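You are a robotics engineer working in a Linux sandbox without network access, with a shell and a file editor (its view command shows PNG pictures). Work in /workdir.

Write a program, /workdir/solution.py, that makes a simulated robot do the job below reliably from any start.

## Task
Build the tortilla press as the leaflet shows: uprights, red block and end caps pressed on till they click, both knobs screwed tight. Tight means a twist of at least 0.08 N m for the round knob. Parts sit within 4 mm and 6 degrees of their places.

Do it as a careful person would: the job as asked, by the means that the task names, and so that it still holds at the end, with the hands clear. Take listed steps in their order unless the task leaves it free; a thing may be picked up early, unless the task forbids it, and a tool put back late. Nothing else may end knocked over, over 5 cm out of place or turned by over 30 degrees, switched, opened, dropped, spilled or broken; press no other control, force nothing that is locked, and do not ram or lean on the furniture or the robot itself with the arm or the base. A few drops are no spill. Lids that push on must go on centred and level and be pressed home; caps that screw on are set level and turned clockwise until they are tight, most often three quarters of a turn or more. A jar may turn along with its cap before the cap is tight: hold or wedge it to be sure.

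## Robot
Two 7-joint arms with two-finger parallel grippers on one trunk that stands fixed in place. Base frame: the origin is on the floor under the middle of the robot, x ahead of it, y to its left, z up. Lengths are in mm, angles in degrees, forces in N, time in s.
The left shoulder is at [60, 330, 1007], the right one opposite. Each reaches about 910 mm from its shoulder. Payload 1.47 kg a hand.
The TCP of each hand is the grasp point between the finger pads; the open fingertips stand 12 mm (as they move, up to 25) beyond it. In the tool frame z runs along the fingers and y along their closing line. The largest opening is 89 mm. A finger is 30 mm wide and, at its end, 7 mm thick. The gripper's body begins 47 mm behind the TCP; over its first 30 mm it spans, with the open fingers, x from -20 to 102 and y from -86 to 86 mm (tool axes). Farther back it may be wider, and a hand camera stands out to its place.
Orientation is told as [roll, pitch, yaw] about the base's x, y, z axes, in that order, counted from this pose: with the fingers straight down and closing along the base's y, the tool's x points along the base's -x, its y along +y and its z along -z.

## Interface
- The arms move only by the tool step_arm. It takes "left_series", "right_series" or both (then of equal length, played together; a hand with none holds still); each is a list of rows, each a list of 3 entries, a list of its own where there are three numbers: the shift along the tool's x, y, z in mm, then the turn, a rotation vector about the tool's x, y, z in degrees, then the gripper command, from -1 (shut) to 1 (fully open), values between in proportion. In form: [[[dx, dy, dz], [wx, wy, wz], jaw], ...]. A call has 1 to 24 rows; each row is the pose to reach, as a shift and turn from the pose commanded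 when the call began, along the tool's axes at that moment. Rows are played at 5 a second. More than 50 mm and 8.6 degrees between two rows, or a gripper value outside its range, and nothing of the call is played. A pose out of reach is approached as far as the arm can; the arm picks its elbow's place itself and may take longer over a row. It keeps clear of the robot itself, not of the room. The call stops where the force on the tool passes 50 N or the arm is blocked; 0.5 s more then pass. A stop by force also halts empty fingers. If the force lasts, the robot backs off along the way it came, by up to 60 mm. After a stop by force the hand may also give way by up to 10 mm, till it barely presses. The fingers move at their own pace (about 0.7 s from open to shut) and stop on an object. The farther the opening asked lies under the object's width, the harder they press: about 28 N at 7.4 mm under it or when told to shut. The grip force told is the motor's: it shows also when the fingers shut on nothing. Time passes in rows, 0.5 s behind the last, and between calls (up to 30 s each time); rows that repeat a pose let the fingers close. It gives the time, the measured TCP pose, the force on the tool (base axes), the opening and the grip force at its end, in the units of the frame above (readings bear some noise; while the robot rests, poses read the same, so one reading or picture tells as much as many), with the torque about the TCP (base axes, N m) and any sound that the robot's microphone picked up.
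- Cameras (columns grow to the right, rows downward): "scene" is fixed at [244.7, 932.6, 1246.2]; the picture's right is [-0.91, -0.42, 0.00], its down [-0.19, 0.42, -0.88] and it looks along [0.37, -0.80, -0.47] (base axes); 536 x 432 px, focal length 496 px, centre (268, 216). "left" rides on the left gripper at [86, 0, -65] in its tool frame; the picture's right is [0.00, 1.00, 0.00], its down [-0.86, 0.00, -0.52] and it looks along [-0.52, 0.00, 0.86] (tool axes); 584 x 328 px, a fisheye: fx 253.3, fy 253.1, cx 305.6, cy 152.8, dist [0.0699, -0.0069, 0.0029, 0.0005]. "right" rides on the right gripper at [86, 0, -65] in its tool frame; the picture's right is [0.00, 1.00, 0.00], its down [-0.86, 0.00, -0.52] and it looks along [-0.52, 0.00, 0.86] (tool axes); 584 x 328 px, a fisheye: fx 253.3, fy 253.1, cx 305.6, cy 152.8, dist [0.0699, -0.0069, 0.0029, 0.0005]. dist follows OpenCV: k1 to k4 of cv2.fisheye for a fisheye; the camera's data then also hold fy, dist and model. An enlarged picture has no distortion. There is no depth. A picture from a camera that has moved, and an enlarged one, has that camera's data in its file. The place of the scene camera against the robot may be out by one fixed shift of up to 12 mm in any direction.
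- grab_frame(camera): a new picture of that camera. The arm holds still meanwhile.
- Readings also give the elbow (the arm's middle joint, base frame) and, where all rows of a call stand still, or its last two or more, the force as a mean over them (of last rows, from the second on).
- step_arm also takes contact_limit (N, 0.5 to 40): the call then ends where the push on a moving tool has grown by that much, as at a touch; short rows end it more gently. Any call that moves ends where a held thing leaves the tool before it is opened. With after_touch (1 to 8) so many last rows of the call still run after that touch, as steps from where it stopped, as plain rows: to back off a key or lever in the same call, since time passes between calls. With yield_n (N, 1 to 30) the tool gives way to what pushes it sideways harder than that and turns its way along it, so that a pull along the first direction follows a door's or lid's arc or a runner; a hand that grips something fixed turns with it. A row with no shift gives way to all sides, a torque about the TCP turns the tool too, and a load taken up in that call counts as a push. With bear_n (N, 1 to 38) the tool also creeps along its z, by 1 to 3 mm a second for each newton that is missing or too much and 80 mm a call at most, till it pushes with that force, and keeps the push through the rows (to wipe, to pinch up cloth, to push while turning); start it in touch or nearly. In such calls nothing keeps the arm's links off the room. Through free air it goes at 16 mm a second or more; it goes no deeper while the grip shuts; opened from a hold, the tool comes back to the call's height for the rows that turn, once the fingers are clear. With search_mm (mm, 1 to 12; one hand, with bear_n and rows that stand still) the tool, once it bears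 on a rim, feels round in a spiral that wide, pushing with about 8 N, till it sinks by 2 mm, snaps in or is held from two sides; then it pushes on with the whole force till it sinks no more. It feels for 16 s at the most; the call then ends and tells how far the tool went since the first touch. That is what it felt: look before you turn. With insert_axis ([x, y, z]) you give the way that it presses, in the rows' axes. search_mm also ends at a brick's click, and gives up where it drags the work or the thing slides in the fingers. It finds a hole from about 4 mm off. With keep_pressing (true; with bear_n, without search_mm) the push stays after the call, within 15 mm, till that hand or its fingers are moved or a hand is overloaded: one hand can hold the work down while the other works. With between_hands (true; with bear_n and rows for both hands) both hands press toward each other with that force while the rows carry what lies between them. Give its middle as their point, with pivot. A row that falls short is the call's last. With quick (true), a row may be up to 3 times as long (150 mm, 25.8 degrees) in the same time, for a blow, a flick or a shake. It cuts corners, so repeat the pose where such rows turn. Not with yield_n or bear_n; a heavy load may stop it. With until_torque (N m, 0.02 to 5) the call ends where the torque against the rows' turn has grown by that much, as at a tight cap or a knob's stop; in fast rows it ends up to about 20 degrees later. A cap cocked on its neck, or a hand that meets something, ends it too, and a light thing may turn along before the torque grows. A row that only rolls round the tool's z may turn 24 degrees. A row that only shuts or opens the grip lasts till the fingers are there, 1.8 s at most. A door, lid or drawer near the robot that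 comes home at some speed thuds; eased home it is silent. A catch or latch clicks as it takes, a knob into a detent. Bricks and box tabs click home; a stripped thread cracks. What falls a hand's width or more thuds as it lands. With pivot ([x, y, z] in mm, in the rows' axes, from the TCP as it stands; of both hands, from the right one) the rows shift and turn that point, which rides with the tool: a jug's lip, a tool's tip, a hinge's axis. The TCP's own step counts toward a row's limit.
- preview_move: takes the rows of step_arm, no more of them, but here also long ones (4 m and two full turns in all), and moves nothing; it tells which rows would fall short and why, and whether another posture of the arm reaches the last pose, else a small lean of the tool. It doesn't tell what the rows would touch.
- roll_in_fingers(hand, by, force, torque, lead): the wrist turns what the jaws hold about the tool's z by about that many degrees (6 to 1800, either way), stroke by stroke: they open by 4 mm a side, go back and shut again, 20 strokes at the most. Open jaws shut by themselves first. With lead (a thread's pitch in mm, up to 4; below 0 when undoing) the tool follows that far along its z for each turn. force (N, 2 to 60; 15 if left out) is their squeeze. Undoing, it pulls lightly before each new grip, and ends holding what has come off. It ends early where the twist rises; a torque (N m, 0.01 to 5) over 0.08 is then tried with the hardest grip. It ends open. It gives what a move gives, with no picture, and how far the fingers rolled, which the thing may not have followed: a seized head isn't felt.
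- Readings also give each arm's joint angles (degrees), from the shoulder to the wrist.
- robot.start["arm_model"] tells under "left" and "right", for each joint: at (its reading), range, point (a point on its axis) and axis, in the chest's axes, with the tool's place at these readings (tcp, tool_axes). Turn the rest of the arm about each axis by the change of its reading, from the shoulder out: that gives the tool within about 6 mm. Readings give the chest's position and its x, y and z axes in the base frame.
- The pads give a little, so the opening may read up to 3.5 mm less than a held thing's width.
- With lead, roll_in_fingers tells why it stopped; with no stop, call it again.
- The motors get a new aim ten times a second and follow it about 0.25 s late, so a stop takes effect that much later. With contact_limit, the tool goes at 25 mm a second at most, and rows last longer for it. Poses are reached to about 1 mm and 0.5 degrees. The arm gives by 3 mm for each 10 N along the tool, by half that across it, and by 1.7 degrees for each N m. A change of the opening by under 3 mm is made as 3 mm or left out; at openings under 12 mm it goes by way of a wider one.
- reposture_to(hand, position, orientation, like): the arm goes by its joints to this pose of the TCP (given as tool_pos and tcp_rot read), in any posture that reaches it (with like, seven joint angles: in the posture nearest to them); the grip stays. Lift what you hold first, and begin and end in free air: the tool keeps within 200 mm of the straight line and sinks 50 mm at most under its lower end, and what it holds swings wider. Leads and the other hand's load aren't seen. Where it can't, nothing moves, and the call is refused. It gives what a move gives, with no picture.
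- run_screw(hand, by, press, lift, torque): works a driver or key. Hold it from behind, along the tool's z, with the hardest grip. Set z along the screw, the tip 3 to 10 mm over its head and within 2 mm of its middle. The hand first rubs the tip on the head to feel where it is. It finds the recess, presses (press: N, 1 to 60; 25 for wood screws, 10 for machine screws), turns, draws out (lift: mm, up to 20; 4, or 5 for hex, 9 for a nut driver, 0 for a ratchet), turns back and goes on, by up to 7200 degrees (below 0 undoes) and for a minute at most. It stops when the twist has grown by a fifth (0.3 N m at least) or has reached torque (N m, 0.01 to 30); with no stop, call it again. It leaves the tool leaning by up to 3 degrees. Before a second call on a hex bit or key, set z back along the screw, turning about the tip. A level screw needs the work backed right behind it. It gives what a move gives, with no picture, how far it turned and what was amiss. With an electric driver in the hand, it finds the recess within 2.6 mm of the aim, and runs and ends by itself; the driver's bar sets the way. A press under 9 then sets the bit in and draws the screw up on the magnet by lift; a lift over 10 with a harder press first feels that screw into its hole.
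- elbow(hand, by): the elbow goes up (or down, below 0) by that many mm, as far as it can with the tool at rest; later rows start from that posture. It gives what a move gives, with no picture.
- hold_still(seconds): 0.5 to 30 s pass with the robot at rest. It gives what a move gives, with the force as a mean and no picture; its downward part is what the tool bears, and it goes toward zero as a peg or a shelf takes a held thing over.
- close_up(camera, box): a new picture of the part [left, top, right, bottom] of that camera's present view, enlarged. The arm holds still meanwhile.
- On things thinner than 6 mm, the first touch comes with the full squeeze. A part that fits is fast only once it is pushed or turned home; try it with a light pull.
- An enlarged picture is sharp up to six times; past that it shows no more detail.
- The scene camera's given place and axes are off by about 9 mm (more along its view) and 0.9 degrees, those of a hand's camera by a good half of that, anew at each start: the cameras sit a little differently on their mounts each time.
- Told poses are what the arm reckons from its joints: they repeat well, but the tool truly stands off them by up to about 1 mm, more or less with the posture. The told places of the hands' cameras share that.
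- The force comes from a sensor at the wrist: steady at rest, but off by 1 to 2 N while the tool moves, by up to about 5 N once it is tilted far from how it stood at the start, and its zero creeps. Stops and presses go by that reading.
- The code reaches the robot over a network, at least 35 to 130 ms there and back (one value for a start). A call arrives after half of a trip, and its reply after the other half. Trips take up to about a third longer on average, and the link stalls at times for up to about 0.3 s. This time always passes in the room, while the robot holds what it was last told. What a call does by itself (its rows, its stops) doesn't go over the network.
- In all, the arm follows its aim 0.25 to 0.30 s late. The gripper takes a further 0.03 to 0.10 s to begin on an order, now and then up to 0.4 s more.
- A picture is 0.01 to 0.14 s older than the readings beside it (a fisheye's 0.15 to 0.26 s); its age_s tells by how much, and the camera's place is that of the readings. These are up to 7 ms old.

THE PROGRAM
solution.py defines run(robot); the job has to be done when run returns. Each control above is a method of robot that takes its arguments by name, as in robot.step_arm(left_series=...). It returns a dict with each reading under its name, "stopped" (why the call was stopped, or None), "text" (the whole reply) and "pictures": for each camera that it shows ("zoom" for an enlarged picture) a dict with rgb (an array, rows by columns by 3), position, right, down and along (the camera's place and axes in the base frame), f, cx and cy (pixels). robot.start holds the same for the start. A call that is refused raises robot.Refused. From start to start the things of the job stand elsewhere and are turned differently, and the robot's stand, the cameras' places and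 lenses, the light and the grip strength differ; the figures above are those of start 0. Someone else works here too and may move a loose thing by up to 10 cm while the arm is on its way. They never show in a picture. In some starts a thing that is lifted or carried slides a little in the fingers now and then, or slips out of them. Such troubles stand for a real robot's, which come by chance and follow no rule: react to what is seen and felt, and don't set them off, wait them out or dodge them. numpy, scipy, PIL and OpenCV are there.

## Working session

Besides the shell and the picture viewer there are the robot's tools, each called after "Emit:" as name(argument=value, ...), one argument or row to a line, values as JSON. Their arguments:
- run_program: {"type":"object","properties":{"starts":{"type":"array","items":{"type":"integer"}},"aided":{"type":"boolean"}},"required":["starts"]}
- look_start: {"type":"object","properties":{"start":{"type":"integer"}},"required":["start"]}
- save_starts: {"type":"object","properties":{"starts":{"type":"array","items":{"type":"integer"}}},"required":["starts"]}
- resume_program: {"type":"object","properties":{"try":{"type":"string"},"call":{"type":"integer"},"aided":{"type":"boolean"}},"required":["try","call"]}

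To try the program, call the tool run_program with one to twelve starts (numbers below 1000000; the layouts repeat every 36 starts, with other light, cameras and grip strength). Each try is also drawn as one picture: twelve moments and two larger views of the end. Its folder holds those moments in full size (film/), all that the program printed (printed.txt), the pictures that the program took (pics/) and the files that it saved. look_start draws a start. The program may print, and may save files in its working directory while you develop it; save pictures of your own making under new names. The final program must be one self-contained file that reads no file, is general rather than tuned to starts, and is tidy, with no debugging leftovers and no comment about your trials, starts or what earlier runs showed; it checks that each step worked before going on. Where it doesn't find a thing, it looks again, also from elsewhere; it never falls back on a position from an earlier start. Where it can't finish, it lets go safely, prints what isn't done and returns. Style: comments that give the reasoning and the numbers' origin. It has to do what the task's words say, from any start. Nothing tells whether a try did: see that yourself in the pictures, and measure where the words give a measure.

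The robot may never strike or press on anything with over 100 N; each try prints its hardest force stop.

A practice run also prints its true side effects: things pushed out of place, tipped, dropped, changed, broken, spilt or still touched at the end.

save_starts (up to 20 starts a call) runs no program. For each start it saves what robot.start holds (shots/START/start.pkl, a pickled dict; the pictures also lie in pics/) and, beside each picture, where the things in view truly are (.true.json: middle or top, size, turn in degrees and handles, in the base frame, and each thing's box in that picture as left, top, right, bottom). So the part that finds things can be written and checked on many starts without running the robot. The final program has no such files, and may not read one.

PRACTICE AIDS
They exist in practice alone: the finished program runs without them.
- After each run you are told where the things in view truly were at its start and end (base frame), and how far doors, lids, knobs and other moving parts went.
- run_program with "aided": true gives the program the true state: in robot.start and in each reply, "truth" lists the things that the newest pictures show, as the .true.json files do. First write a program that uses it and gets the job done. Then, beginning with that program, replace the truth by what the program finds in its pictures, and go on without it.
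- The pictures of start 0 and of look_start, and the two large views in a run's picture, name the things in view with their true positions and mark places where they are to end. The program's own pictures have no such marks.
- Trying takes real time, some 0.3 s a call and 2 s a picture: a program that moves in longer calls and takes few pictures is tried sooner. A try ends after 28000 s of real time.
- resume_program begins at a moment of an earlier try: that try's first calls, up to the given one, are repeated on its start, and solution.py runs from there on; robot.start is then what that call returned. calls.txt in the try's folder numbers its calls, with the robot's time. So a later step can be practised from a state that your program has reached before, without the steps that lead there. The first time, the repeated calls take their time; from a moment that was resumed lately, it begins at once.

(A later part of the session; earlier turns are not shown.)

```bash
cd /workdir && cat src/k_job.py
```

```text
# ----------------------------------------------------------------------------
# The steps of the leaflet
# ----------------------------------------------------------------------------
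class Builder(Hands):
    def started(self, shape, seat):
        """A loose part of this shape that an earlier attempt has left on its way into the seat, or None."""
        if len(self.free) == 2:
            self.make_sure(shape)
            for thing in self.bench.loose(shape):
                if engaged(shape, inv(self.bench.press) @ thing.T, [seat]):
                    return thing
        return None

    def fetch(self, shape, hosts, seat, way, lean_limit, tip, radius):
        """Takes a part and lines it up before its seat on the hosts. way: how it goes in, in the press frame;
        tip: its point that leads. Returns the arm, the tool's pose at the seat, and the way's direction."""
        press = self.bench.press
        holding = [arm for arm in self.arms if arm.held]
        arm = holding[0] if holding else self.take(shape, Goal(press @ seat, press[:3, :3] @ way, lean_limit, tip))
        checkpoint(self.link, self.bench, "taken " + shape.name)  # DEBUG
        tool = self.line_up(arm, hosts, seat, way, lean_limit, tip, radius)
        return arm, tool, self.bench.press[:3, :3] @ unit(way)

    def mount(self, thing, seat):
        thing.seat, thing.T = seat, self.bench.press @ seat

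    def push_on(self, shape, seat):
        """Sets an upright or the block 11 mm into its hole, lets it drop the rest of the way, and presses it home."""
        hosts = self.bench.every(PLATE) if shape is BLOCK else self.bench.frame
        seat, (foot, top) = hosts[0].seat @ seat, np.sort(shape.corners[:, 2])[[0, -1]]
        thing = self.started(shape, seat)
        if not thing:
            arm, tool, way = self.fetch(shape, hosts, shifted(seat, (ENTRY[shape] - 11) * Z), -18 * Z, 55, foot * Z, 60)
            with self.way_out(arm):
                tool = wedge(self, shape, tool)  # DEBUG
                # In its hole it goes freely; on the rim it stops 11 mm short, give or take the cameras' 4 mm.
                if self.advance(arm, tool, way, (14.5, 12.5, 8, 0), 8) > 4 and self.feel_in(arm, way) < SUNK:
                    raise Trouble(f"the {shape.name} does not go into its hole")
            thing = self.let_go(arm)
        thing.T = self.bench.press @ seat
        self.recheck()
        self.press_down(apply(seat, top * Z))
        if self.link.clicks == self.clicks:
            raise Trouble(f"the {shape.name} did not click")
        self.mount(thing, seat)

    def lay(self, shape, seat):
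        """Lays the plate or the lever between its uprights. Caught on one, it turns in the fingers at 3 N."""
        thing = self.started(shape, seat)
        if not thing:
            arm, tool, way = self.fetch(shape, self.bench.frame, seat, -39 * Z, 16, HINGES[shape], 100)
            with self.way_out(arm):
                for aside in (0, 1.3, -1.3, 2.6, -2.6):     # the uprights leave it 1 mm to either side
                    beside = shifted(tool, aside * self.bench.press[:3, 1])
                    arm.move(shifted(beside, -37 * way), 2)
                    left = self.advance(arm, beside, way, (34, 31, 28, 16, 6, 2.5, -3), 2)
                    if left < 24:
                        break
                if left > 6:
                    raise Trouble(f"the {shape.name} does not go between the uprights")
            thing = self.let_go(arm)
        self.mount(thing, seat)
        try:
            self.straighten(thing, 0.9)
        except Trouble:
            thing.seat = None
            raise

    def straighten(self, thing, play):
        """Sees to it that the plate or the lever lies within play mm of its hinge line and 1.5 mm of the middle line.
        Between their uprights both can swing by 3 degrees."""
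        bench, shape = self.bench, thing.shape
        seat, hinge = SEATS[shape][0], HINGES[shape]
        points = np.array([hinge, hinge * (-0.6, 0, 1)])
        for tries in range(4):
            self.measure([thing], apply(seat, hinge * (0.3, 0, 1)), 135, (-90, 90))
            errors = apply(thing.seat, points) - apply(seat, points)
            log("  errors", errors)  # DEBUG
            if abs(errors[0, 0]) < play + 0.2 * tries and abs(errors[1, 1]) < 1.5 + 0.3 * tries:
                return
            plan = plan_move(bench, self.free, [thing], Goal(bench.press @ seat, 0 * Z, 31), stops=False)
            if plan is None or tries == 3:
                break
            self.grasp(plan)
            shift = apply(bench.press, apply(seat, points)) - apply(bench.press, apply(thing.seat, points))
            swing = np.degrees((errors[1, 1] - errors[0, 1]) / (points[0, 0] - points[1, 0]))
            pivot = apply(thing.T, hinge)
            tool = pose(pivot + shift[0] * (1, 1, 0), turn(Z, swing)) @ pose(-pivot) @ plan.arm.pose
            self.nudge(plan.arm, tool)
            self.let_go(plan.arm)
            self.mount(thing, seat)
        raise Trouble(f"the {shape.name} does not lie straight")

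    def pin(self, shape, seat):
        """Slides a pin through two uprights and what lies between them, halfway between their holes."""
        bench, length = self.bench, shape.corners[:, 2].max()
        host, = bench.every(PLATE if shape is LONG_PIN else LEVER)
        thing, way = self.started(shape, seat), bench.press[:3, 1]
        if self.failures and not thing:
            self.straighten(host, 0.6)
        if thing:   # it is in the first hole already, so fingertips will do
            arm = self.free[int(thing.middle[1] < 0)]
            left = (apply(bench.press @ seat, 0 * Z) - thing.T[:3, 3]) @ way
            tool = shifted(self.pusher(arm, apply(thing.T, -16 * Z), way), left * way)
        else:
            aim = shifted(seat, 0.5 * (apply(host.seat, HINGES[host.shape]) - seat[:3, 3]) * X)
            arm, tool, way = self.fetch(shape, bench.frame, aim, (length + 7) * Y, 20, length * Z, 80)
            left = length
        stops = np.r_[left + 4, left + 1.5, np.arange(left - 4, 3, -9.5), -1]
        with self.way_out(arm):
            # Pushed at one end, the whole press slides at about 4 N. More takes the other hand behind it.
            left = self.advance(arm, tool, way, stops, 3, 3)
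            if left > 3:
                arm.shift(-1.5 * way, 2)
                with self.backing(arm, apply(bench.press, (seat[0, 3], 85, -9)), way) as idle:
                    for _ in range(3):
                        if left > 3 and not thing:
                            left -= self.feel_in(arm, way)
                            self.ease(idle)
                        if left > 3:
                            left = self.advance(arm, tool, way, stops[stops < left - 1], 9)
            if left > 3:
                raise Trouble(f"the {shape.name} does not go through")
        if thing:
            arm.move(shifted(arm.pose, -12 * way) @ pose((0, 0, -30)))
        self.mount(thing or self.let_go(arm), seat)

    def cap(self, shape, seat):
        """Presses a cap onto the end of its pin, while the other hand backs the pin's head."""
        bench = self.bench
        pin = min(bench.every(LONG_PIN, SHORT_PIN), key=lambda pin: gap(pin.seat, seat)[0])
        thing, way = self.started(shape, seat), -bench.press[:3, 1]
        if thing:   # it hangs on the pin already, so fingertips will do
            arm = self.arms[int(thing.middle[1] < 0)]
            tool = self.pusher(arm, apply(thing.T, 18 * Z), way)
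            stops = (8, -3)
        else:
            arm, tool, way = self.fetch(shape, bench.frame, seat, -19 * Y, 20, 0 * Z, 45)
            stops = (16, 13.5, 9, 4, -2)
        with self.way_out(arm), self.backing(arm, apply(pin.T, -16 * Z), way) as idle:
            checkpoint(self.link, self.bench, "backed")  # DEBUG
            # It slides on freely to 2 mm short of its seat; on the pin's rim it stops 12 mm short.
            if self.advance(arm, tool, way, stops, 4) > 7 and (thing or self.feel_in(arm, way) < SUNK):
                raise Trouble("the cap does not go onto its pin")
            self.squeeze(way, idle)
        if thing:
            arm.move(shifted(arm.pose, -12 * way) @ pose((0, 0, -30)))
        thing = thing or self.let_go(arm)
        if self.link.clicks == self.clicks:
            raise Trouble("the cap did not click")
        self.mount(thing, seat)

    def find_studs(self):
        """Measures the plate and the lever. Returns the knobs' seats on them, in the press frame."""
        hosts = self.bench.every(PLATE) + self.bench.every(LEVER)
        self.measure(hosts, vec(-10, 0, 45), 150, (-90, 90))
        return [host.seat @ inv(SEATS[host.shape][0]) @ seat for host, seat in zip(hosts, SEATS[KNOB])]

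    def tighten(self, knob, stud, seat):
        """Screws a knob tight, and by it draws its stud sideways to the seat."""
        aside = (seat - stud)[1, 3]
        self.screw(knob, (self.bench.press @ stud)[2, 3], aside * self.bench.press[:3, 1])
        self.mount(knob, shifted(stud, aside * Y))

    def knob(self, shape, seat):
        """Sets a knob on its stud and screws it tight."""
        upper = int(seat[2, 3] > 50)
        host, = self.bench.every(LEVER if upper else PLATE)
        stud = self.find_studs()[upper]
        thing = self.started(shape, stud)
        if not thing:
            arm, tool, way = self.fetch(shape, [host], shifted(stud, 6 * Z), -12 * Z, 32, 0 * Z, 45)
            with self.way_out(arm):
                # The stud's first 4 to 5 mm go in freely. A knob that sinks much farther has missed it.
                left = self.advance(arm, tool, way, (9, 6.5, 3, -4), 3)
                on = -2.5 < left < 3
                # Feeling round may turn it in the fingers, which feigns sinking. So a fresh line-up is tried first,
                # and the cameras have the last word.
                if left > 3 and self.failures and self.feel_in(arm, way) > left - 3:
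                    spot = arm.held.T[:3, 3]
                    with self.watching(arm, [host], arm.pose, spot, 45) as watched:
                        frame = self.compare(arm, [host], spot, 45, arm.in_hand, watched)
                    on = engaged(shape, inv(frame) @ arm.held.T, [stud])
                    log("CHECK", on, pp(inv(frame @ stud) @ arm.held.T), arm.opening)  # DEBUG
                if not on:
                    raise Trouble("the knob does not go onto its stud")
            thing = self.let_go(arm)
            checkpoint(self.link, self.bench, "knob set")  # DEBUG
        self.tighten(thing, stud, seat)

    def square(self):
        """The plate and the lever can swing by some mm on their pins, and each may take the other along.
        So both are measured again, and drawn straight by their knobs."""
        knobs = sorted(self.bench.every(KNOB), key=lambda knob: knob.seat[2, 3])
        for tries in range(6):
            crooked = []
            for knob, stud, seat in zip(knobs, self.find_studs(), SEATS[KNOB]):
                self.mount(knob, stud)
                log("  stud off", (stud - seat)[:3, 3])  # DEBUG
                if abs((stud - seat)[1, 3]) > 1.6 + 0.25 * tries:   # the task allows 4 mm
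                    crooked.append((knob, stud, seat))
            if not crooked:
                return
            self.tighten(*crooked[0])
        raise Trouble("they keep swinging aside")

    def look_round(self):
        self.bench.things.clear()
        self.find_base()
        left, right = (self.calibrate(arm) for arm in self.arms)
        if max(gap(left, right)) > 5:
            for arm in self.arms:
                arm.mount_error = np.eye(4)
            raise Trouble("the two cameras do not agree on the base")
        self.bench.press = nudged(left, difference(right, left) / 2)
        self.bench.table = self.bench.press[2, 3] - BASE_HEIGHT
        self.survey()
        for shape in KIT:   # a part that is taken to lie elsewhere might be run into, or have another laid on it
            with contextlib.suppress(Trouble):
                self.make_sure(shape)

    def steps(self):
        """What is to be done, in the leaflet's order: a name and a function for each step."""
        yield "finding the kit", self.look_round
        yield "setting the base straight", functools.partial(slide_base, self)
        names = {CAP: ("the short pin's cap", "the long pin's cap"), KNOB: ("the plate's knob", "the lever's knob")}
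        order = ((CHEEK, self.push_on), (POST, self.push_on), (PLATE, self.lay), (LONG_PIN, self.pin),
                 (BLOCK, self.push_on), (LEVER, self.lay), (SHORT_PIN, self.pin), (CAP, self.cap), (KNOB, self.knob))
        for shape, step in order:
            usual = [f"the {which}{shape.name}" for which in (("first ", "second ") if KIT[shape] > 1 else ("",))]
            for name, seat in zip(names.get(shape, usual), SEATS[shape]):
                yield name, functools.partial(step, shape, seat)
        yield "setting plate and lever straight", self.square

    def attempt(self, name, step):
        """Does a step, and tells whether it worked. After a failure it looks at the press anew;
        after each three, a held part is laid down and taken again."""
        self.watched, self.clicks = [], self.link.clicks
        for self.failures in range(9):
            try:
                self.recheck()
                for arm in self.arms:
                    if arm.held and self.failures and self.failures % 3 == 0:
                        self.lay_aside(arm)
                step()
                return True
            except Exception as trouble:    # whatever went wrong, the hands have to be looked after
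                print(f"{name}: {trouble}")
                log("TROUBLE", name, trouble if isinstance(trouble, Trouble) else traceback.format_exc(limit=-3))  # DEBUG
                stop_on_trouble()  # DEBUG
                self.shoved = bool(self.bench.every(*KIT))
                for arm in self.arms:
                    arm.busy = False
        return False

    def leave(self):
        """Puts down what is still held, and takes both hands clear."""
        for arm in self.arms:
            with contextlib.suppress(Trouble):
                if arm.held:
                    self.lay_aside(arm)
            with contextlib.suppress(Trouble):
                if arm.held:    # then on whatever is under it
                    arm.shift((self.bench.table - arm.pose[2, 3]) * Z, 3, contact_limit=3)
                    self.let_go(arm)
            with contextlib.suppress(Trouble):
                if self.bench.things:
                    park(self.bench, arm)


def run(robot):
    builder = Builder(Link(robot), Bench())
    steps = list(builder.steps())
    builder, steps = resumed(builder, steps)  # DEBUG
    while steps and builder.attempt(*steps[0]):
        checkpoint(builder.link, builder.bench, steps[0][0].replace("'", ""))  # DEBUG
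        steps.pop(0)
    builder.leave()
    print("Not done: " + ", ".join(name for name, _ in steps) if steps else "The press is built.")
```

```bash
cd /workdir && sed -n 1,695p src/i_hands.py | sed -n 1,360p
```

```text
# ----------------------------------------------------------------------------
# Looking about
# ----------------------------------------------------------------------------
class Eyes:
    """Looks for things with the hands' cameras, and keeps the bench up to date."""

    def __init__(self, link, bench):
        self.link, self.bench, self.arms = link, bench, link.arms
        self.centre = None      # where the base was found; the kit is laid out round it
        # Of the present step: from where it has been watched, how often it has failed, and the clicks before it.
        self.watched, self.failures, self.clicks = [], 0, 0
        self.shoved = False     # whether the press may have moved since it was last measured

    @property
    def free(self):
        return [arm for arm in self.arms if not arm.held and not arm.busy]

    def go(self, arm, T, then=None):
        """Travels to T, with the other hand out of the way unless it is at work."""
        other = arm.other
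        near = min(np.linalg.norm((other.pose - P)[:2, 3]) for P in (T, arm.pose, (T + arm.pose) / 2))
        if near < 420 and not other.busy:
            try:
                park(self.bench, other)
            except Trouble:     # this hand may be what is in its way
                park(self.bench, arm)
                park(self.bench, other)
        travel(self.bench, arm, T, then)

    def viewpoint(self, arm, point, distance, bearing=None, slant=25):
        """A tool pose from which the camera sees a point from that far, slant degrees off the vertical,
        and if it can, from the given bearing; else from farther and lower. Returns its cost too."""
        best = (np.inf, None)
        for farther in (0, 60, 130, 210):
            options = []
            for twist, tilt in itertools.product(range(0, 360, 15), (-30, -15, 0, 15, 30)):
                # The camera sees from 5 to 42 degrees off the fingers' line, with the picture's middle at 31.
                R, wanted = turn(Z, twist) @ turn(Y, -tilt) @ DOWN, max(slant, min(slant + farther / 8, 55))
                slope = np.clip(wanted, tilt + 5, tilt + 42)
                eye = point + (distance + farther) * turn(Z, twist) @ turn(Y, -slope) @ Z
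                cost = abs(slope - wanted) / 8 + ((slope - tilt - 25) / 20) ** 2
                cost += gap(pose(rotation=R), arm.pose)[1] / 180
                if bearing is not None:
                    cost += (wrap(twist + 180 - bearing) / 30) ** 2
                options.append((cost + farther / 20, pose(eye - R @ CAMERA_MOUNT[:3, 3], R)))
            tools = np.array([T for _, T in options])
            costs = vec(*(cost for cost, _ in options)) + arm_cost(arm, tools)
            costs[self.bench.hand_room(arm, tools, FULL_OPENING) < 15] = np.inf
            best = min(best, (costs.min(), tools[costs.argmin()]), key=lambda option: option[0])
            if best[0] < 5 + farther / 20:
                break
        return best

    def look_from(self, arm, point, radius, distance, bearing=None, slant=25):
        cost, T = self.viewpoint(arm, point, distance, bearing, slant)
        if not np.isfinite(cost):
            raise Trouble(f"the {arm.side} camera cannot get a view")
        arm.asked_opening = FULL_OPENING
        self.go(arm, T)
        return arm.look(point, radius)

    def look_at(self, point, radius, distance, bearing=None, slant=25):
        """The same, with the free hand that is better placed."""
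        def cost(arm):
            return self.viewpoint(arm, point, distance, bearing, slant)[0] + gap(arm.pose, pose(point))[0] / 250

        return self.look_from(min(self.free, key=cost), point, radius, distance, bearing, slant)

    def find_base(self):
        """Looks from where the hands stand, and if need be from other places at that height."""
        for shift in ((0, 0), (60, -120), (-40, 240), (100, -120)):
            results = []
            for arm in self.arms:
                if any(shift):
                    arm.move(arm.within_reach(shifted(arm.pose, (shift[0], arm.sign * shift[1], 0))))
                results.append(base_in(arm.look(apply(arm.pose @ CAMERA_MOUNT, 300 * Z), 270)))
            quality, T = best_of(results)
            if quality > 0.55:
                base = Thing(BASE, pose(T[:3, 3], turn(Z, heading(T[:3, 0]))))
                base.seat, self.centre, self.bench.table = np.eye(4), T[:3, 3], T[2, 3] - BASE_HEIGHT
                self.bench.things.append(base)
                return
        raise Trouble("the base is nowhere to be seen")

    def calibrate(self, arm):
        """Finds how the camera truly sits on the hand, from views of the base with the hand turned and tilted.
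        Returns the base's pose."""
        bench, middle = self.bench, self.bench.press[:3, 3]
        toward = heading(arm.shoulder - middle)
        views, near = [], []
        for distance, bearing, slant in ((320, 50, 20), (270, 70, 60), (300, 140, 25), (320, 215, 0)):
            views.append(self.look_from(arm, middle, 175, distance, toward + arm.sign * bearing, slant))
            if bearing < 90:    # facing away from the robot, the black fingers have something light behind them
                near.append(arm.look(arm.pose[:3, 3], 68))
                near[-1].hands = []
        score, T, error = mount_from(views, near, bench.press)
        arm.mount_error = arm.mount_error @ error
        log("calibrate", arm.side, pp(T), score, np.round(difference(arm.mount_error, np.eye(4)), 2).tolist())  # DEBUG
        if score < 0.5:
            raise Trouble(f"the {arm.side} camera's pictures of the base do not agree")
        bench.press = T
        white = np.median([sample(view.blurred(3), view.project(T[None, None, :3, 3]))[0, 0] for view in views], 0)
        arm.white = white / white.mean()
        return T

    def scan(self, spots, slant=0):
        """A chart from pictures of these spots on the table, 480 mm wide each."""
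        spots = np.array([(x, y, self.bench.table + 10) for x, y in spots])
        views = [self.look_at(spot, 240, 340, 0 if slant == 0 else 180, slant) for spot in spots]
        return Chart(views, spots.min(0) - 240, spots.max(0) + (330, 240, 0), self.bench.table + 20)

    def survey(self):
        """Finds the kit and what else stands about. The parts lie up to 530 mm to either side of the base."""
        ring = ((-70, 220), (-70, 440), (130, 440), (130, 220))
        chart = self.scan([self.centre[:2] + (x, side * y) for side in (1, -1) for x, y in ring])
        find_furniture(self.bench, chart)
        for shape, count in KIT.items():
            search(self.bench, chart, shape, count, self.bench.table + vec(0, 5, 10))
        find_clutter(self.bench, chart)
        overlay("survey a", chart.views[:4], [(t.shape, t.T) for t in self.bench.things])  # DEBUG
        overlay("survey b", chart.views[4:], [(t.shape, t.T) for t in self.bench.things])  # DEBUG

    def floors(self, shape, near):
        """The heights that a part may lie on there: table, board, half on each, base, plate, and a seat close by."""
        on_press = np.linalg.norm(near[:2] - self.bench.press[:2, 3]) < 300
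        heights = list(self.bench.table + vec(0, 5, 10, BASE_HEIGHT, BASE_HEIGHT + 14)[:5 if on_press else 3])
        for seat in SEATS[shape]:
            corners = apply(self.bench.press @ seat, shape.corners)
            if np.linalg.norm(corners.mean(0)[:2] - near[:2]) < shape.radius + 30:
                heights.append(corners[:, 2].min())
        return heights

    def inspect(self, thing):
        """Looks at a thing from near by, from as many sides as it takes to be sure how it lies."""
        shape, views, quality = thing.shape, [], 0
        middle, reach = thing.middle, shape.radius + 30
        # What has left the fingers in the air has fallen, but near its seat it may hang on.
        if all(gap(self.bench.press @ seat, thing.T)[0] > reach for seat in SEATS[shape]):
            middle[2] = min(middle[2], self.bench.table + 60)
        for bearing in (215, 140, 285, 70, 0):
            views.append(self.look_at(middle, reach, 130 + 0.9 * shape.radius, bearing, 38))
            if len(views) < 2:
                continue
            chart = Chart(views, middle - reach, middle + reach, middle[2])
            results = [settle(self.bench, thing, thing.T, views)]
            results += candidates(self.bench, chart, thing, 1, self.floors(shape, middle))
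            quality, T = best_of(results)
            told = any(telling(view, shape, T) for view in views)
            if (quality > SURE and told) or (quality < LIKELY and len(views) > 2):
                break
        log("inspect", shape.name, len(views), quality, pp(T), gap(T, thing.T))  # DEBUG
        overlay("inspect " + shape.name, views, [(shape, T)], 0.5)  # DEBUG
        if quality > LIKELY + 0.05:
            thing.T, thing.sure = T, True

    def hunt(self, shape, near):
        """Searches for a missing part round a place, then all over the table from other places than before."""
        areas = [[near[:2] + (x, y) for x, y in ((-40, 70), (60, -70))]] if near is not None else []
        areas += [[self.centre[:2] + (x, y) for y in ys for x in (-110, 110)]
                  for ys in ((-110, 110), (330, 560), (-330, -560))]
        count = len(self.bench.every(shape))
        for slant, spots in itertools.product((0, 25), areas):
            with contextlib.suppress(Trouble):  # the first area may be out of the cameras' reach
                floors = self.floors(shape, np.mean(spots, 0))
                search(self.bench, self.scan(spots, slant), shape, KIT[shape] - count, floors)
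            if len(self.bench.every(shape)) > count:
                return
        self.bench.phantoms.clear()
        raise Trouble(f"a {shape.name} is nowhere to be seen")

    def make_sure(self, shape):
        """Sees to it that all loose parts of a shape are known, and how they lie."""
        bench = self.bench
        for _ in range(8):
            doubtful = [thing for thing in bench.loose(shape) if not thing.sure]
            if doubtful:
                self.inspect(doubtful[0])
                if not doubtful[0].sure:
                    bench.dismiss(doubtful[0])
                    self.hunt(shape, doubtful[0].middle)
            elif len(bench.every(shape)) < KIT[shape]:
                self.hunt(shape, None)
            else:
                return
        raise Trouble(f"a {shape.name} cannot be made out")

    def group(self, things, spread):
        """Mounted things as one body, in the press frame."""
        level = pose(self.bench.press[:3, 3], turn(Z, heading(self.bench.press[:3, 0])))
        members = [(thing.shape, thing.seat) for thing in things]
        return Body(members, level, spread, self.bench.screens(things, level[:3, 3]))

    def fit_press(self, views):
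        """Measures where the press stands, as this camera sees it from here. Tells whether it was seen.
        A fit has a reach of about 5 mm, so a poor one is begun anew from places round about."""
        tries = []
        for x, y in sorted(itertools.product((0, -8, 8), repeat=2), key=np.linalg.norm):
            frame = self.group(self.bench.frame, (3, 3, 1.5, 0.2, 0.2, 1.5))
            frame.T = frame.start = frame.T @ pose((x, y, 0))
            fit_all([frame], views, (6, 3, 1.5))
            tries.append((frame.score, frame.T))
            if frame.score > 0.6:
                break
        score, T = best_of(tries)
        log("  press", difference(T, self.bench.press), score, len(tries))  # DEBUG
        if score > 0.42:
            self.bench.press = T
        return score > 0.42

    def find_press(self):
        """Searches for the press round its last place, in case it has been moved."""
        bench = self.bench
        yaw, members = heading(bench.press[:3, 0]), [(thing.shape, thing.seat) for thing in bench.mounted]
        for slant, aside in ((0, 60), (25, 130)):
            chart = self.scan([bench.press[:2, 3] + (0, y) for y in (aside, -aside)], slant)
            guesses = chart.guesses(BASE, Z, [bench.table], 4, (yaw - 60, yaw + 60), members)
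            fits = [fit(members, T, chart.views, (5, 5, 1, 0.2, 0.2, 3), (8, 4, 2))
                    for _, T in guesses + [(0, bench.press)]]
            score, T = best_of(fits)
            log("find press", score, difference(T, bench.press), [g[0] for g in guesses], [f[0] for f in fits])  # DEBUG
            overlay("find press", chart.views, [(s, T @ p) for s, p in members])  # DEBUG
            if score > 0.45:
                bench.press = T
                return
        raise Trouble("the base is nowhere to be seen")


# ----------------------------------------------------------------------------
# Picking up, putting down and pressing
# ----------------------------------------------------------------------------
GIVE, SIDE_GIVE = 0.4, 0.15     # mm by which an arm gives for each N, along a push and across it
SUNK = 2.5              # a part that has sunk by this much from a rim is in its hole
ROLL_OPENING = 39.0     # between two strokes on a knob
KNOB_HOLD = 23.5        # the fingertips' height over a knob's foot; its head reaches from 19 to 32 mm


class Hands(Eyes):
    def grasp(self, plan):
        arm, thing = plan.arm, plan.thing
        back = pose((0, 0, -APPROACH))
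        size = thing.shape.radius + 20
        # Two looks on the way in, a good 30 degrees apart, fix its place to some tenths of a mm.
        ready = thing.T @ plan.tool @ back
        arm.asked_opening = FULL_OPENING
        aside = [arm.within_reach(shifted(ready @ pose((x, 0, -20)), 65 * Z)) for x in (-60, -30, 0)]
        room = np.minimum(self.bench.hand_room(arm, np.array(aside), FULL_OPENING), 20)
        self.go(arm, aside[np.argmax(room)], thing.T @ plan.tool)
        views = [arm.look(thing.middle, size)]
        arm.asked_opening = plan.opening
        travel(self.bench, arm, ready)
        views.append(arm.look(thing.middle, size))
        quality, T = judge(self.bench, thing, thing.T, views, (3, 3, 2, 3, 3, 3), (5, 2.5, 1.5))
        # Highlights on rounded edges feign a tilt of some degrees, so lying flat is given the benefit of the doubt.
        up = max(thing.shape.rests, key=lambda up: T[2, :3] @ up)
        if angle(T[:3, :3] @ up, Z) < 9:
            level = pose(np.r_[T[:2, 3], thing.T[2, 3]], aligning(T[:3, :3] @ up, Z) @ T[:3, :3])
            flat = judge(self.bench, thing, level, views, (2, 2, 0.3, 0.1, 0.1, 2), (4, 2.5, 1.5))
            log("  flat", flat[0], quality, difference(T, flat[1]))  # DEBUG
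            quality, T = flat if flat[0] > quality - 0.04 else (quality, T)
        log("  pick fit", quality, difference(T, thing.T))  # DEBUG
        overlay("pick " + thing.shape.name, views, [(thing.shape, T)], 0.6)  # DEBUG
        if quality < LIKELY or gap(T, thing.T)[0] > 6:
            raise Trouble(f"the {thing.shape.name} is not where it was")
        thing.T = T
        tool = T @ plan.tool
        arm.follow(line_poses(arm.pose, tool @ pose((0, 0, -14)), 12))
        if arm.move(tool, 3, contact_limit=7):
            log("  touched at", difference(arm.pose, tool), arm.force)  # DEBUG
            if gap(arm.pose, tool)[0] > 4:
                arm.move(tool @ back)
                raise Trouble(f"the fingers met something on the way to the {thing.shape.name}")
            arm.shift(1.5 * Z)
        there = arm.pose
        arm.grip(0)
        log("  grip", arm.opening, plan.width, difference(there, tool))  # DEBUG
        if not -4.5 < arm.opening - plan.width < 2:
            arm.grip(plan.opening)
            arm.move(tool @ back)
            raise Trouble(f"the fingers did not close on the {thing.shape.name}")
        # The pads centre and square the part; along them it stays where it lay.
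        miss = (inv(tool) @ there)[:3, 3] * (1, 0, 1)
        arm.held, arm.in_hand, arm.width = thing, shifted(plan.in_hand, -miss), arm.opening
        arm.taken_from = T

    def let_go(self, arm):
        thing, arm.held = arm.held, None
        thing.sure = False
        arm.grip(arm.width + RELEASE_PLAY + 1.5)
        arm.move(arm.pose @ pose((0, 0, -APPROACH)), 12)
        return thing

    def best_twin(self, arm, goal):
        """Of the poses in which the held part looks the same at its goal, the one that suits the hand."""
        twins = np.array(arm.held.shape.twins)
        slack = Goal(goal.T, goal.way_in, goal.lean_limit + 15, goal.watch)
        costs = slack.costs(self.bench, arm, arm.held, (twins @ inv(arm.in_hand))[None], [arm.width])[0]
        tools = goal.T @ twins @ inv(arm.in_hand)
        turning = [gap(T, arm.pose)[1] / 200 for T in tools]
        return twins[np.argmin(np.minimum(costs, 50 + np.minimum(arm_cost(arm, tools), 50)) + turning)]

    def put_down(self, arm, goal):
        T = goal.T @ self.best_twin(arm, goal)
        tool = T @ inv(arm.in_hand)
        self.go(arm, shifted(tool, 25 * Z), tool)
        idle = arm.force
        arm.move(shifted(tool, 4 * Z), 2, contact_limit=3)
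        for _ in range(4):  # while the tool moves, the sensor is off by up to 2 N, so only a push that lasts is a touch
            if (arm.force - idle)[2] > 1.5 or not arm.move(shifted(tool, -4 * Z), 0.7, contact_limit=2.5):
                break
            log("  stop", difference(arm.pose, tool), arm.force - idle)  # DEBUG
        log("  put down", difference(arm.pose, tool), arm.force - idle)  # DEBUG
        self.let_go(arm).T = T

    def lay_aside(self, arm):
        """Puts the held part down on a free spot, whichever way up suits the hand. Large parts,
        and those that have to be taken just as they lay on their board, go back where they came from."""
        bench, shape = self.bench, arm.held.shape
        from_press = engaged(shape, inv(bench.press) @ arm.taken_from)
        if shape in (PLATE, LEVER, LONG_PIN, SHORT_PIN, CAP) and not from_press:
            return self.put_down(arm, Goal(arm.taken_from))
        tools = (np.array(shape.twins) @ inv(arm.in_hand))[None]
        places = [Goal(place.T, lean_limit=LEAN_LIMIT + 10) for place in stopovers(bench, arm.held)]
        self.put_down(arm, min(places, key=lambda place: place.costs(bench, arm, arm.held, tools, [arm.width]).min()))

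    def shove(self, arm, thing, tool, shift, T):
        """Pushes a thing along with shut fingertips. It weighs under 1 N, so 4 N mean that something is in the way."""
        arm.asked_opening, thing.sure = 0, False
        log("push", thing.shape.name, pp(tool), shift, pp(thing.T), pp(T))  # DEBUG
        self.go(arm, shifted(tool, 25 * Z), shifted(tool, shift))
        if not arm.move(tool, 3, contact_limit=4) and not arm.shift(shift, 4, contact_limit=4):
            thing.T = T
        log("  pushed", difference(arm.pose, shifted(tool, shift)))  # DEBUG
        arm.follow([shifted(arm.pose, up * Z - 4 * unit(shift)) for up in (2, 15, 40)])

    def take(self, shape, goal):
        """Gets a part of this shape into a hand, so that it can go to the goal. Returns the arm."""
        shun = []
        for tries in range(12):
            self.make_sure(shape)
            things = self.bench.loose(shape)
            # One that has been left askew at the goal would be knocked off by its twin.
            things = [thing for thing in things if gap(thing.T, goal.T)[0] < 2 * shape.radius + 15] or things
            if topple(self, shape): continue  # DEBUG
            plan = plan_move(self.bench, self.arms, things, goal, shun)
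            # Where a push does not bring a part into reach, or nearly, a skewed grip has the first try.
            outlook, push = (np.inf, None) if plan or tries > 8 else plan_push(self.bench, self.arms, things)
            if plan is None and outlook > 103:
                plan = plan_move(self.bench, self.arms, things, goal, shun, skews=SKEWS)
            if plan is None and push:
                self.shove(*push)
                continue
            if plan is None:
                for thing in things:
                    self.bench.dismiss(thing)
                raise Trouble(f"no hand can take the {shape.name}")
            log("plan", shape.name, plan.arm.side, plan.cost, pp(plan.thing.T @ plan.tool), plan.opening, plan.goal is goal or pp(plan.goal.T))  # DEBUG
            try:
                self.grasp(plan)
```

```bash
cd /workdir && sed -n 360,695p src/i_hands.py
```

```text
                self.grasp(plan)
                plan.arm.follow([shifted(plan.arm.pose, up * Z) for up in (6, 12, 24, 45)])
                if plan.goal is goal:
                    return plan.arm
                self.put_down(plan.arm, plan.goal)
            except Trouble as trouble:
                log("TROUBLE", trouble)  # DEBUG
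                if plan.arm.held:
                    raise
                shun.append(plan.thing.T @ plan.tool)
            plan.thing.sure = False
        raise Trouble(f"the {shape.name} cannot be taken as needed")

    def held_body(self, arm, slide=(0, 0, 0)):
        """The held part as a body. It can slide along the pads and turn on them: x, z and the angle."""
        pads = pose((0, 0, tip_reach(arm.width) - 8))
        T = arm.pose @ pads @ pose((slide[0], 0, slide[1]), turn(Y, slide[2]))
        return Body([(arm.held.shape, inv(pads) @ arm.in_hand)], T, (2, 0.5, 2, 0.6, 3, 0.6),
                    self.bench.screens([arm.held], T[:3, 3]), T[:3, :3])

    def watch(self, arm, hosts, tool, spot, radius):
        """Takes the other hand to where its camera best adds to what this hand's own will see of the held part
        and the hosts, with the tool at a pose. Sides that have been tried for this seat count less.
        Tells whether there was such a place."""
        bodies = [self.held_body(arm), self.group(hosts, (1, 1, 1, 1, 1, 1))]
        bodies[0].T = tool @ inv(arm.pose) @ bodies[0].T
        bodies[1].screens = self.bench.screens(hosts + [arm.held], spot) + [(arm.held.shape, tool @ arm.in_hand)]

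        def knowledge(eye, whole):
            hand = (hand_shape(arm.width, whole), tool)
            return np.linalg.inv(sum(body.doubt(eye, hand, spot, radius) for body in bodies))

        own, options = np.eye(6) / 9 + knowledge(apply(tool, CAMERA_MOUNT[:3, 3]), False), []
        distance = 200 + radius
        for bearing, slant in itertools.product(range(0, 360, 20), (50, 68)):
            cost, T = self.viewpoint(arm.other, spot, distance, bearing, slant)
            if cost < 16:
                doubt = np.diag(np.linalg.inv(own + knowledge(apply(T, CAMERA_MOUNT[:3, 3]), True)))
                error = np.sqrt(doubt[:3].sum() + 0.15 * doubt[3:].sum())
                tried = sum(np.linalg.norm(T[:3, 3] - place) < 110 for place in self.watched)
                options.append((error + 0.03 * cost + 0.3 * tried, T))
        arm.other.asked_opening = FULL_OPENING
        for cost, T in sorted(options, key=lambda option: option[0])[:8:2]:
            log("  watch", cost, pp(T), np.sqrt(np.diag(np.linalg.inv(own))))  # DEBUG
            self.watched.append(T[:3, 3])
            with contextlib.suppress(Trouble):
                self.go(arm.other, T)
                return True
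        log("  no watch")  # DEBUG
        return False

    def compare(self, arm, hosts, spot, radius, gripped, watched):
        """Measures the held part and the hosts together, in pictures from both hands that show both, so that the
        errors of cameras and arms cancel. gripped: how the part sat at first. Returns the hosts' press frame."""
        bench, shape = self.bench, arm.held.shape
        aside, own = [arm.other.look(spot, radius)] if watched else [], [arm.look(spot, radius)]
        arm.in_hand = gripped
        tries = [self.held_body(arm, slide) for slide in itertools.product((0, -7, 7), (0, 7), (0, -12, 12))]
        for body in tries:
            fit_all([body], aside or own, (6, 3, 1.5))
        slid, part = max(tries, key=lambda body: body.score), self.held_body(arm)
        log("  slid", tries[0].score, slid.score, difference(slid.T, part.T))  # DEBUG
        part.T = tries[0].T
        if slid.score > tries[0].score + 0.08:
            part.T = part.start = slid.T
        host = self.group(hosts, (1.2, 1.2, 1.2, 0.2, 0.2, 0.4) if hosts == bench.frame else (2, 2, 1.2, 0.5, 0.5, 2))
        fit_all([part, host], aside + own, (5, 2.5, 1.2), each_shaky(aside, 1.3))
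        in_hand = inv(arm.pose) @ part.T @ part.members[0][1]
        log("  compare", difference(in_hand, gripped), part.score, "host", difference(host.T, host.start), host.score)  # DEBUG
        overlay("compare " + shape.name, aside + own, [(s, body.T @ p) for body in (part, host) for s, p in body.members])  # DEBUG
        if host.score < 0.35:
            raise Trouble("the press is not where it was")
        if part.score < 0.35:
            raise Trouble(f"the {shape.name} does not sit in the fingers as it should")
        arm.in_hand, arm.held.T = in_hand, arm.pose @ in_hand
        return host.T

    @contextlib.contextmanager
    def watching(self, arm, hosts, tool, spot, radius):
        """Meanwhile the other hand's camera watches, if there is a place for it. Gives whether there is."""
        arm.busy = True
        try:
            yield self.watch(arm, hosts, tool, spot, radius)
        finally:    # the hand that came last leaves first
            park(self.bench, arm.other)
            arm.busy = False

    def line_up(self, arm, hosts, seat, way, lean_limit, tip, radius):
        """Brings the held part to the start of its way in. Returns the tool's pose for the part at its seat."""
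        frame, gripped = self.bench.press, arm.in_hand
        seat = seat @ self.best_twin(arm, Goal(frame @ seat, frame[:3, :3] @ way, lean_limit, tip))
        spot = apply(frame, apply(seat, tip) - way + 4 * unit(way))

        def tool(back=0):
            return frame @ shifted(seat, -back * way) @ inv(arm.in_hand)

        # It is first checked from 45 mm higher, where neither a slide nor a moved press does harm.
        above = arm.within_reach(shifted(tool(1), 45 * Z))
        self.go(arm, above, tool())
        if arm.pinned and not self.failures:    # it could hardly make up for what the cameras will find
            unwind(self.bench, arm, above)
            travel(self.bench, arm, above, tool())
        with self.watching(arm, hosts, tool(1), spot, radius) as watched:
            frame = self.compare(arm, hosts, spot + 25 * Z, radius + 25, gripped, watched)
            for _ in range(3):
                before = tool()
                travel(self.bench, arm, tool(1), tool())
                frame = self.compare(arm, hosts, spot, radius, gripped, watched)
                if max(gap(tool(), before)) < 2:
                    break
        return tool()

    def advance(self, arm, tool, way, stops, limit, jolt=0):
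        """Goes toward a tool pose along a unit vector, halting so many mm short of it, till the push has grown by
        limit, or by jolt more while it moves. The arm is off by about 0.5 mm anew after each move,
        so only half of each error is put right. Returns how many mm are left."""
        idle = arm.force
        for short in stops:
            error = difference(arm.pose, tool)
            error[:3] -= (error[:3] @ way) * way
            # While the tool moves, the sensor is off by up to 2 N.
            stopped = arm.move(nudged(shifted(tool, -short * way), error / 2), 1.2, contact_limit=max(limit + jolt, 3))
            log("   advance", short, inv(pose(rotation=self.bench.press[:3, :3]))[:3, :3] @ difference(arm.pose, tool)[:3], difference(arm.pose, tool)[3:], arm.force - idle, bool(stopped))  # DEBUG
            if stopped or (idle - arm.force) @ way > limit:
                break
            if np.linalg.norm(np.cross(arm.pose[:3, 3] - tool[:3, 3], way)) > 3:
                raise Trouble(f"the {arm.side} arm cannot keep to its line")
        return (tool[:3, 3] - arm.pose[:3, 3]) @ way

    def feel_in(self, arm, way, width=3):
        """Gets a part off the rim on which it has landed. A steady push mostly does it; else it feels round
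        for the hole, which may drag the press by some mm. Returns by how many mm it sank."""
        start = arm.pose
        for search in ({}, {"search_mm": width}):
            if (arm.pose - start)[:3, 3] @ way < SUNK:
                arm.stay(2, bear_n=9, insert_axis=(arm.pose[:3, :3].T @ way).tolist(), **search)
                log("   feel in", search, self.link.last["stopped"], difference(start, arm.pose), arm.force)  # DEBUG
                self.shoved |= bool(search)
                arm.check_hold()
        return (arm.pose - start)[:3, 3] @ way

    @contextlib.contextmanager
    def way_out(self, arm):
        """If what is done in here goes wrong, the hand goes back the way it came.
        A part that sticks is left where it is, or it would drag the press along."""
        start, idle = arm.pose, arm.force
        try:
            yield
        except Trouble:
            self.ease({arm: idle})
            back = unit((start - arm.pose)[:3, 3])
            for T in line_poses(arm.pose, start, 9):
                arm.move(T, 4)
                if arm.held and (idle - arm.force) @ back > 3 + 5 * back[2]:
                    self.ease({arm: idle})
                    self.let_go(arm)
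                    break
            raise

    def step(self, hands, shifts):
        """Shifts the hands together. The second row lets the forces settle."""
        self.link.call("step_arm", **{hand.side + "_series": hand.rows([shifted(hand.pose, shift)] * 2)
                                      for hand, shift in zip(hands, shifts)})

    def ease(self, idle):
        """Takes the load off the hands; idle holds the force that each reads when free.
        Two hands have to ease off together, or the one would shove the press."""
        for _ in range(8):
            forces = np.array([hand.force - free for hand, free in idle.items()])
            if np.linalg.norm(forces, axis=1).max() > 3:
                self.step(idle, 1.3 * SIDE_GIVE * forces)
                log("   ease", [hand.force - free for hand, free in idle.items()])  # DEBUG

    def press_down(self, top):
        """Presses with shut fingertips on a point of the press, given in its frame, till there is a click."""
        bench = self.bench
        tools = np.array([bench.press @ pose(top + tip_reach(0) * Z, hand_rotation(twist)) for twist in (0, 180)])
        costs = [np.minimum(arm_cost(arm, tools), 99) + [max(gap(T, arm.pose)) / 100 for T in tools]
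                 for arm in self.arms]
        a, k = np.unravel_index(np.argmin(costs), (2, 2))
        arm, tool = self.arms[a], tools[k]
        arm.asked_opening = 0
        self.go(arm, shifted(tool, 30 * Z), tool)
        idle = {arm: arm.force}
        with self.way_out(arm):
            left = self.advance(arm, tool, -Z, (14, -4), 4)
            # A click takes the last 1 to 2 mm. A part that is wedged higher up is rocked free, never forced:
            # as it gave way, the bent arm would shoot after it and strike hard.
            if 5 < left < MORTISE_DEPTH:
                left -= self.feel_in(arm, -Z, 7)
            if left < 5 and self.link.clicks == self.clicks:
                self.squeeze(-Z, idle)
        arm.shift(35 * Z)

    def pusher(self, arm, point, way):
        """Takes shut fingertips near a point, to push it along a level way. Returns the tool's pose at the touch."""
        bench, tools, back = self.bench, [], pose((0, 0, -110))
        for twist, bearing, tilt in itertools.product(range(0, 360, 30), range(-75, 76, 15), (15, 25, 35, 45, 55)):
            R = hand_rotation(twist, tilt * np.cross(turn(Z, bearing) @ way, Z))
            ahead = R.T @ way
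            # The tips are 30 x 14 mm. A corner of them touches, or the whole of an edge that lies square to the way.
            touch = np.r_[(15, 7) * np.tanh(6 * ahead[:2]), tip_reach(0)]
            depth = np.abs(ahead[:2]) @ (15, 7) - ahead[:2] @ touch[:2]
            tools.append(pose(point - R @ touch - depth * way, R))
        tools = np.array(tools)
        near = pose(-14 * way) @ tools
        apart = np.minimum(*(bench.hand_room(arm, stack, 0, bench.things) for stack in (tools, near @ back)))
        costs = arm_cost(arm, tools) + arm_cost(arm, near @ back) / 2 + 0.3 / np.maximum(tools[:, :3, 2] @ way, 0.01)
        costs += np.where((bench.hand_room(arm, near, 0) > 8) & (apart > 5), 50 / np.maximum(apart, 1), np.inf)
        arm.asked_opening = 0
        for k in np.argsort(costs)[:30:5]:
            log("  pusher", costs[k], pp(tools[k]), apart[k])  # DEBUG
            with contextlib.suppress(Trouble):
                if np.isfinite(costs[k]):
                    # It comes along its fingers: straight above, the other arm's wrist may be in the way.
                    self.go(arm, near[k] @ back, tools[k])
                    travel(bench, arm, near[k])
                    return tools[k]
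        raise Trouble(f"the {arm.side} hand cannot get there to push")

    @contextlib.contextmanager
    def backing(self, arm, point, way):
        """Meanwhile the other hand's fingertips hold a point of the press against this hand's push along a way.
        Gives the forces that the hands read when free."""
        other, arm.busy, self.shoved = arm.other, True, True
        tool = self.pusher(other, point, -way)
        idle = {arm: arm.force, other: other.force}
        try:
            self.advance(other, tool, -way, (7, -3), 2.5)
            yield idle
        finally:
            self.ease(idle)
            other.follow([shifted(other.pose, 14 * way) @ pose((0, 0, -back)) for back in (0, 40, 80)])
            arm.busy = False

    def squeeze(self, way, idle):
        """Pushes along a way in small steps till there is a click. idle: for the hand that pushes,
        and for one that holds against it, the force that it reads when free. Under load an arm strays aside,
        which would cock the part and shove the press, so each step yields to the sideways force."""
        ways = np.array([way, -way][:len(idle)])
        for _ in range(26):
            forces = np.array([hand.force - free for hand, free in idle.items()])
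            push, *holds = pushes = -(forces * ways).sum(1)
            log("   squeeze", forces, [hand.pose[:3, 3] for hand in idle], self.link.clicks - self.clicks)  # DEBUG
            if self.link.clicks > self.clicks or push > 40:      # push fits take up to about 35 N
                break
            # Holding with 2 N more keeps a pin's head on its upright.
            lengths = vec(1.5, *(np.clip(GIVE * (push + 2 - hold) + 1.5 * (push > 3), -2, 3) for hold in holds))
            self.step(idle, lengths[:, None] * ways + np.clip(SIDE_GIVE * (forces + pushes[:, None] * ways), -1.2, 1.2))
        self.ease(idle)

    def stroke(self, arm, knob, place):
        """The longest run of tool poses at a place, clockwise 3 degrees apart, in which the parted fingers have room.
        Between the lever and the post, the plate's knob leaves them about 40 degrees."""
        tools = np.array([pose(place, hand_rotation(twist)) for twist in range(720, 0, -3)])
        free = (self.bench.hand_room(arm, tools, ROLL_OPENING + 2, [knob]) > 0) & (np.abs(arm.posture(tools)[1]) < 150)
        runs = [np.arange(k, k + np.argmin(np.r_[free[k:k + 57], False])) for k in range(120)]
        return tools[min(runs, key=lambda run: arm_cost(arm, tools[run]).max(initial=0) - len(run) / 4)]

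    def screw(self, knob, floor, shift):
        """Screws a knob down to a floor, stroke by stroke, draws it aside by shift and tightens it once more.
        Its thread takes 6 turns of 1 mm. The twist is about twice the 0.08 N m that the task asks for."""
        def place():
            return np.r_[knob.T[:2, 3], floor + KNOB_HOLD + tip_reach(30)]

        strokes = {arm: self.stroke(arm, knob, place()) for arm in self.arms}
        arm = min(self.arms, key=lambda arm: arm_cost(arm, strokes[arm]).max(initial=0) - len(strokes[arm]) / 4)
        stroke = strokes[arm]
        log("  stroke", arm.side, len(stroke), [len(s) for s in strokes.values()])  # DEBUG
        if len(stroke) < 6:
            raise Trouble("there is no room to turn the knob")
        arm.asked_opening = ROLL_OPENING
        self.go(arm, shifted(stroke[0], 42 * Z), stroke[-1])
        views = [arm.look(knob.middle, 40)]
        arm.move(shifted(stroke[0], 22 * Z))
        views.append(arm.look(knob.middle, 40))
        upright = pose(np.r_[knob.T[:2, 3], floor + 3])
        score, knob.T = fit(alone(KNOB), upright, views, (2, 2, 3, 0.3, 0.3, 0.1), (6, 3, 1.5))
        log("  knob", score, difference(knob.T, upright))  # DEBUG
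        overlay("screw", views, [(KNOB, knob.T)], 0.6)  # DEBUG
        if score < 0.45:
            raise Trouble("the knob is not on its stud")
        stroke = pose(place() - stroke[0, :3, 3]) @ stroke
        height, by, rolled, stops = np.clip(knob.T[2, 3] - floor, 0, 6), 3 * (len(stroke) - 1), 0, 0
        try:
            while stops < 2:
                if rolled > 3400 or arm.move(shifted(stroke[0], max(height - rolled / 360, 0) * Z), 6, contact_limit=8):
                    raise Trouble("the knob does not get tight")
                if stops:
                    arm.grip(0)
                    self.nudge(arm, shifted(arm.pose, shift))
                    stroke, shift, arm.asked_opening = pose(shift) @ stroke, 0 * Z, ROLL_OPENING
                reply = self.link.call("roll_in_fingers", hand=arm.side, by=by, torque=0.15, lead=1)
                rolled += max(reply["fingers rolled"], 15)
                stops = stops + 1 if "twist" in (reply["stopped"] or "") else 0
                log("   rolled", rolled, reply["stopped"], arm.force)  # DEBUG
        finally:
            arm.shift(45 * Z, 12)

    def nudge(self, arm, tool):
        """Makes a short move exactly; each try ends up to 0.7 mm off its aim."""
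        for _ in range(4):
            if np.linalg.norm((arm.pose - tool)[:2, 3]) > 0.4:
                arm.move(tool, 1, contact_limit=12)
                log("   nudge", difference(arm.pose, tool), arm.force)  # DEBUG

    def measure(self, things, spot, radius, bearings):
        """Looks at the press from the given sides of it, and measures how it stands and how the things lie on it."""
        bench = self.bench
        for lost in (False, True):
            if lost:
                self.find_press()
            point, yaw = apply(bench.press, spot), heading(bench.press[:3, 0])
            views = [self.look_at(point, radius, 120 + radius, yaw + bearing, 30) for bearing in bearings]
            if self.fit_press(views):
                break
        bodies = [self.group(bench.frame, (1, 1, 1, 0.2, 0.2, 0.4))]
        for thing in things:    # each may have stayed, or swung about its hinge to anywhere within its play
            hinge = pose(apply(thing.seat, HINGES[thing.shape]))
            yaws = [0, *(vec(-4, -2, 0, 2, 4) - heading(thing.seat[:3, 0]))]
            tries = [Body([(thing.shape, inv(hinge) @ thing.seat)], bench.press @ hinge @ pose(rotation=turn(Z, yaw)),
                          (2, 1.5, 0.7, 0.4, 0.5, 1.5), bench.screens([thing], thing.middle)) for yaw in yaws]
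            fit_all(tries, views, (5, 2.5, 1.5))
            bodies.append(max(tries, key=lambda body: body.score))
        fit_all(bodies, views, (2.5, 1.2), each_shaky(views))
        overlay("measure", views, [(s, body.T @ p) for body in bodies for s, p in body.members])  # DEBUG
        for thing, body in zip(things, bodies[1:]):
            log("  measure", thing.shape.name, body.score, pp(inv(SEATS[thing.shape][0]) @ inv(bodies[0].T) @ body.T @ body.members[0][1]), bodies[0].score)  # DEBUG
            if body.score < 0.35:
                raise Trouble(f"the {thing.shape.name} is not where it was put")
            thing.seat = inv(bodies[0].T) @ body.T @ body.members[0][1]
        bench.press, self.shoved = bodies[0].T, False

    def recheck(self):
        if self.shoved:
            self.measure([], 0 * Z, 170, (-90,))
```

```bash
cd /workdir && grep -n "long pin" runs/045_start53/log.txt | head -20; for s in 166 202 75 84 88 41 53 59; do echo "== $s"; grep -E "CARELESS|TOPPLE|TROUBLE|rock|Warning" runs/045_start$s/log.txt | cut -c1-150 | head -14; done
```

```text
12:search long pin ((0.81 0.66) (0.76 0.24) (0.73 0.48))
32:search long pin ((0.77 0.69) (0.74 0.26) (0.61 0.33))
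35:search long pin ((0.79 0.68) (0.73 0.22) (0.61 0.29))
36:search long pin ((0.79 0.68) (0.73 0.20) (0.60 0.33))
37:search long pin ((0.81 0.73) (0.74 0.24) (0.60 0.47))
38:inspect long pin 5 0.73 [509.6 -197.1 760][90 -88.1 90.1] (0.66 4.26)
345:plan long pin right 6.44 [491.6 -196.4 782][-178.1 0 -179.9] 36.00 True
349:== checkpoint 827 taken long pin t = 1373.50 MB 384 cpu 370 06:12
383:TROUBLE the long pin the right arm cannot keep to its line
397:== checkpoint 935 taken long pin t = 1513.40 MB 384 cpu 377 06:16
426:== checkpoint 982 the long pin t = 1593.00 MB 384 cpu 382 06:18
583:TROUBLE the long pin's cap the left arm cannot get to its place
610:TROUBLE the long pin's cap no hand can take the cap
660:TROUBLE the long pin's cap no hand can take the cap
705:TROUBLE the long pin's cap no hand can take the cap
818:TROUBLE the long pin's cap no hand can take the cap
884:TROUBLE the long pin's cap no hand can take the cap
925:TROUBLE the long pin's cap no hand can take the cap
953:TROUBLE the long pin's cap no hand can take the cap
1003:TROUBLE the long pin's cap no hand can take the cap
== 166
TROUBLE the short pin the left hand cannot get there to push
== 202
TROUBLE the plate the plate slipped out of the fingers
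== 75
CARELESS
TOPPLE (3.64 [523.5 -325.3 774.1][-57 0 180])
TROUBLE the short pin no hand can take the short pin
TROUBLE the short pin a short pin is nowhere to be seen
TROUBLE the long pin's cap the left arm cannot get to its place
TROUBLE the long pin's cap the left arm cannot get to its place
== 84
CARELESS
TROUBLE the second cheek the cheek slipped out of the fingers
TROUBLE the second cheek a cheek is nowhere to be seen
TROUBLE the second cheek a cheek is nowhere to be seen
TROUBLE the second cheek a cheek is nowhere to be seen
TROUBLE the second cheek a cheek is nowhere to be seen
TROUBLE the second cheek a cheek is nowhere to be seen
TROUBLE the second cheek a cheek is nowhere to be seen
TROUBLE the second cheek a cheek is nowhere to be seen
TROUBLE the second cheek a cheek is nowhere to be seen
== 88
CARELESS
CARELESS
TOPPLE (3.64 [521.3 -327.5 774.3][-57 0 180])
== 41
TROUBLE the cheek slipped out of the fingers
CARELESS
TROUBLE the post is not where it was
TROUBLE the post slipped out of the fingers
CARELESS
TROUBLE the post slipped out of the fingers
CARELESS
TROUBLE the lever the lever does not go between the uprights
TROUBLE the plate's knob the knob does not go onto its stud
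== 53
TROUBLE the cheek slipped out of the fingers
CARELESS
TROUBLE the fingers met something on the way to the post
TROUBLE the long pin the right arm cannot keep to its line
TROUBLE the block the press is not where it was
TROUBLE the long pin's cap the left arm cannot get to its place
TROUBLE the long pin's cap no hand can take the cap
TROUBLE the long pin's cap no hand can take the cap
TROUBLE the long pin's cap no hand can take the cap
TROUBLE the cap is not where it was
TROUBLE the long pin's cap no hand can take the cap
TROUBLE the long pin's cap no hand can take the cap
TROUBLE the long pin's cap no hand can take the cap
TROUBLE the long pin's cap no hand can take the cap
== 59
CARELESS
TROUBLE the post slipped out of the fingers
TROUBLE the first post the right hand was stopped on its way: stopped in row 1 (right hand): the held thing left the tool; the commanded pose is now t
CARELESS
TROUBLE the fingers did not close on the knob
```

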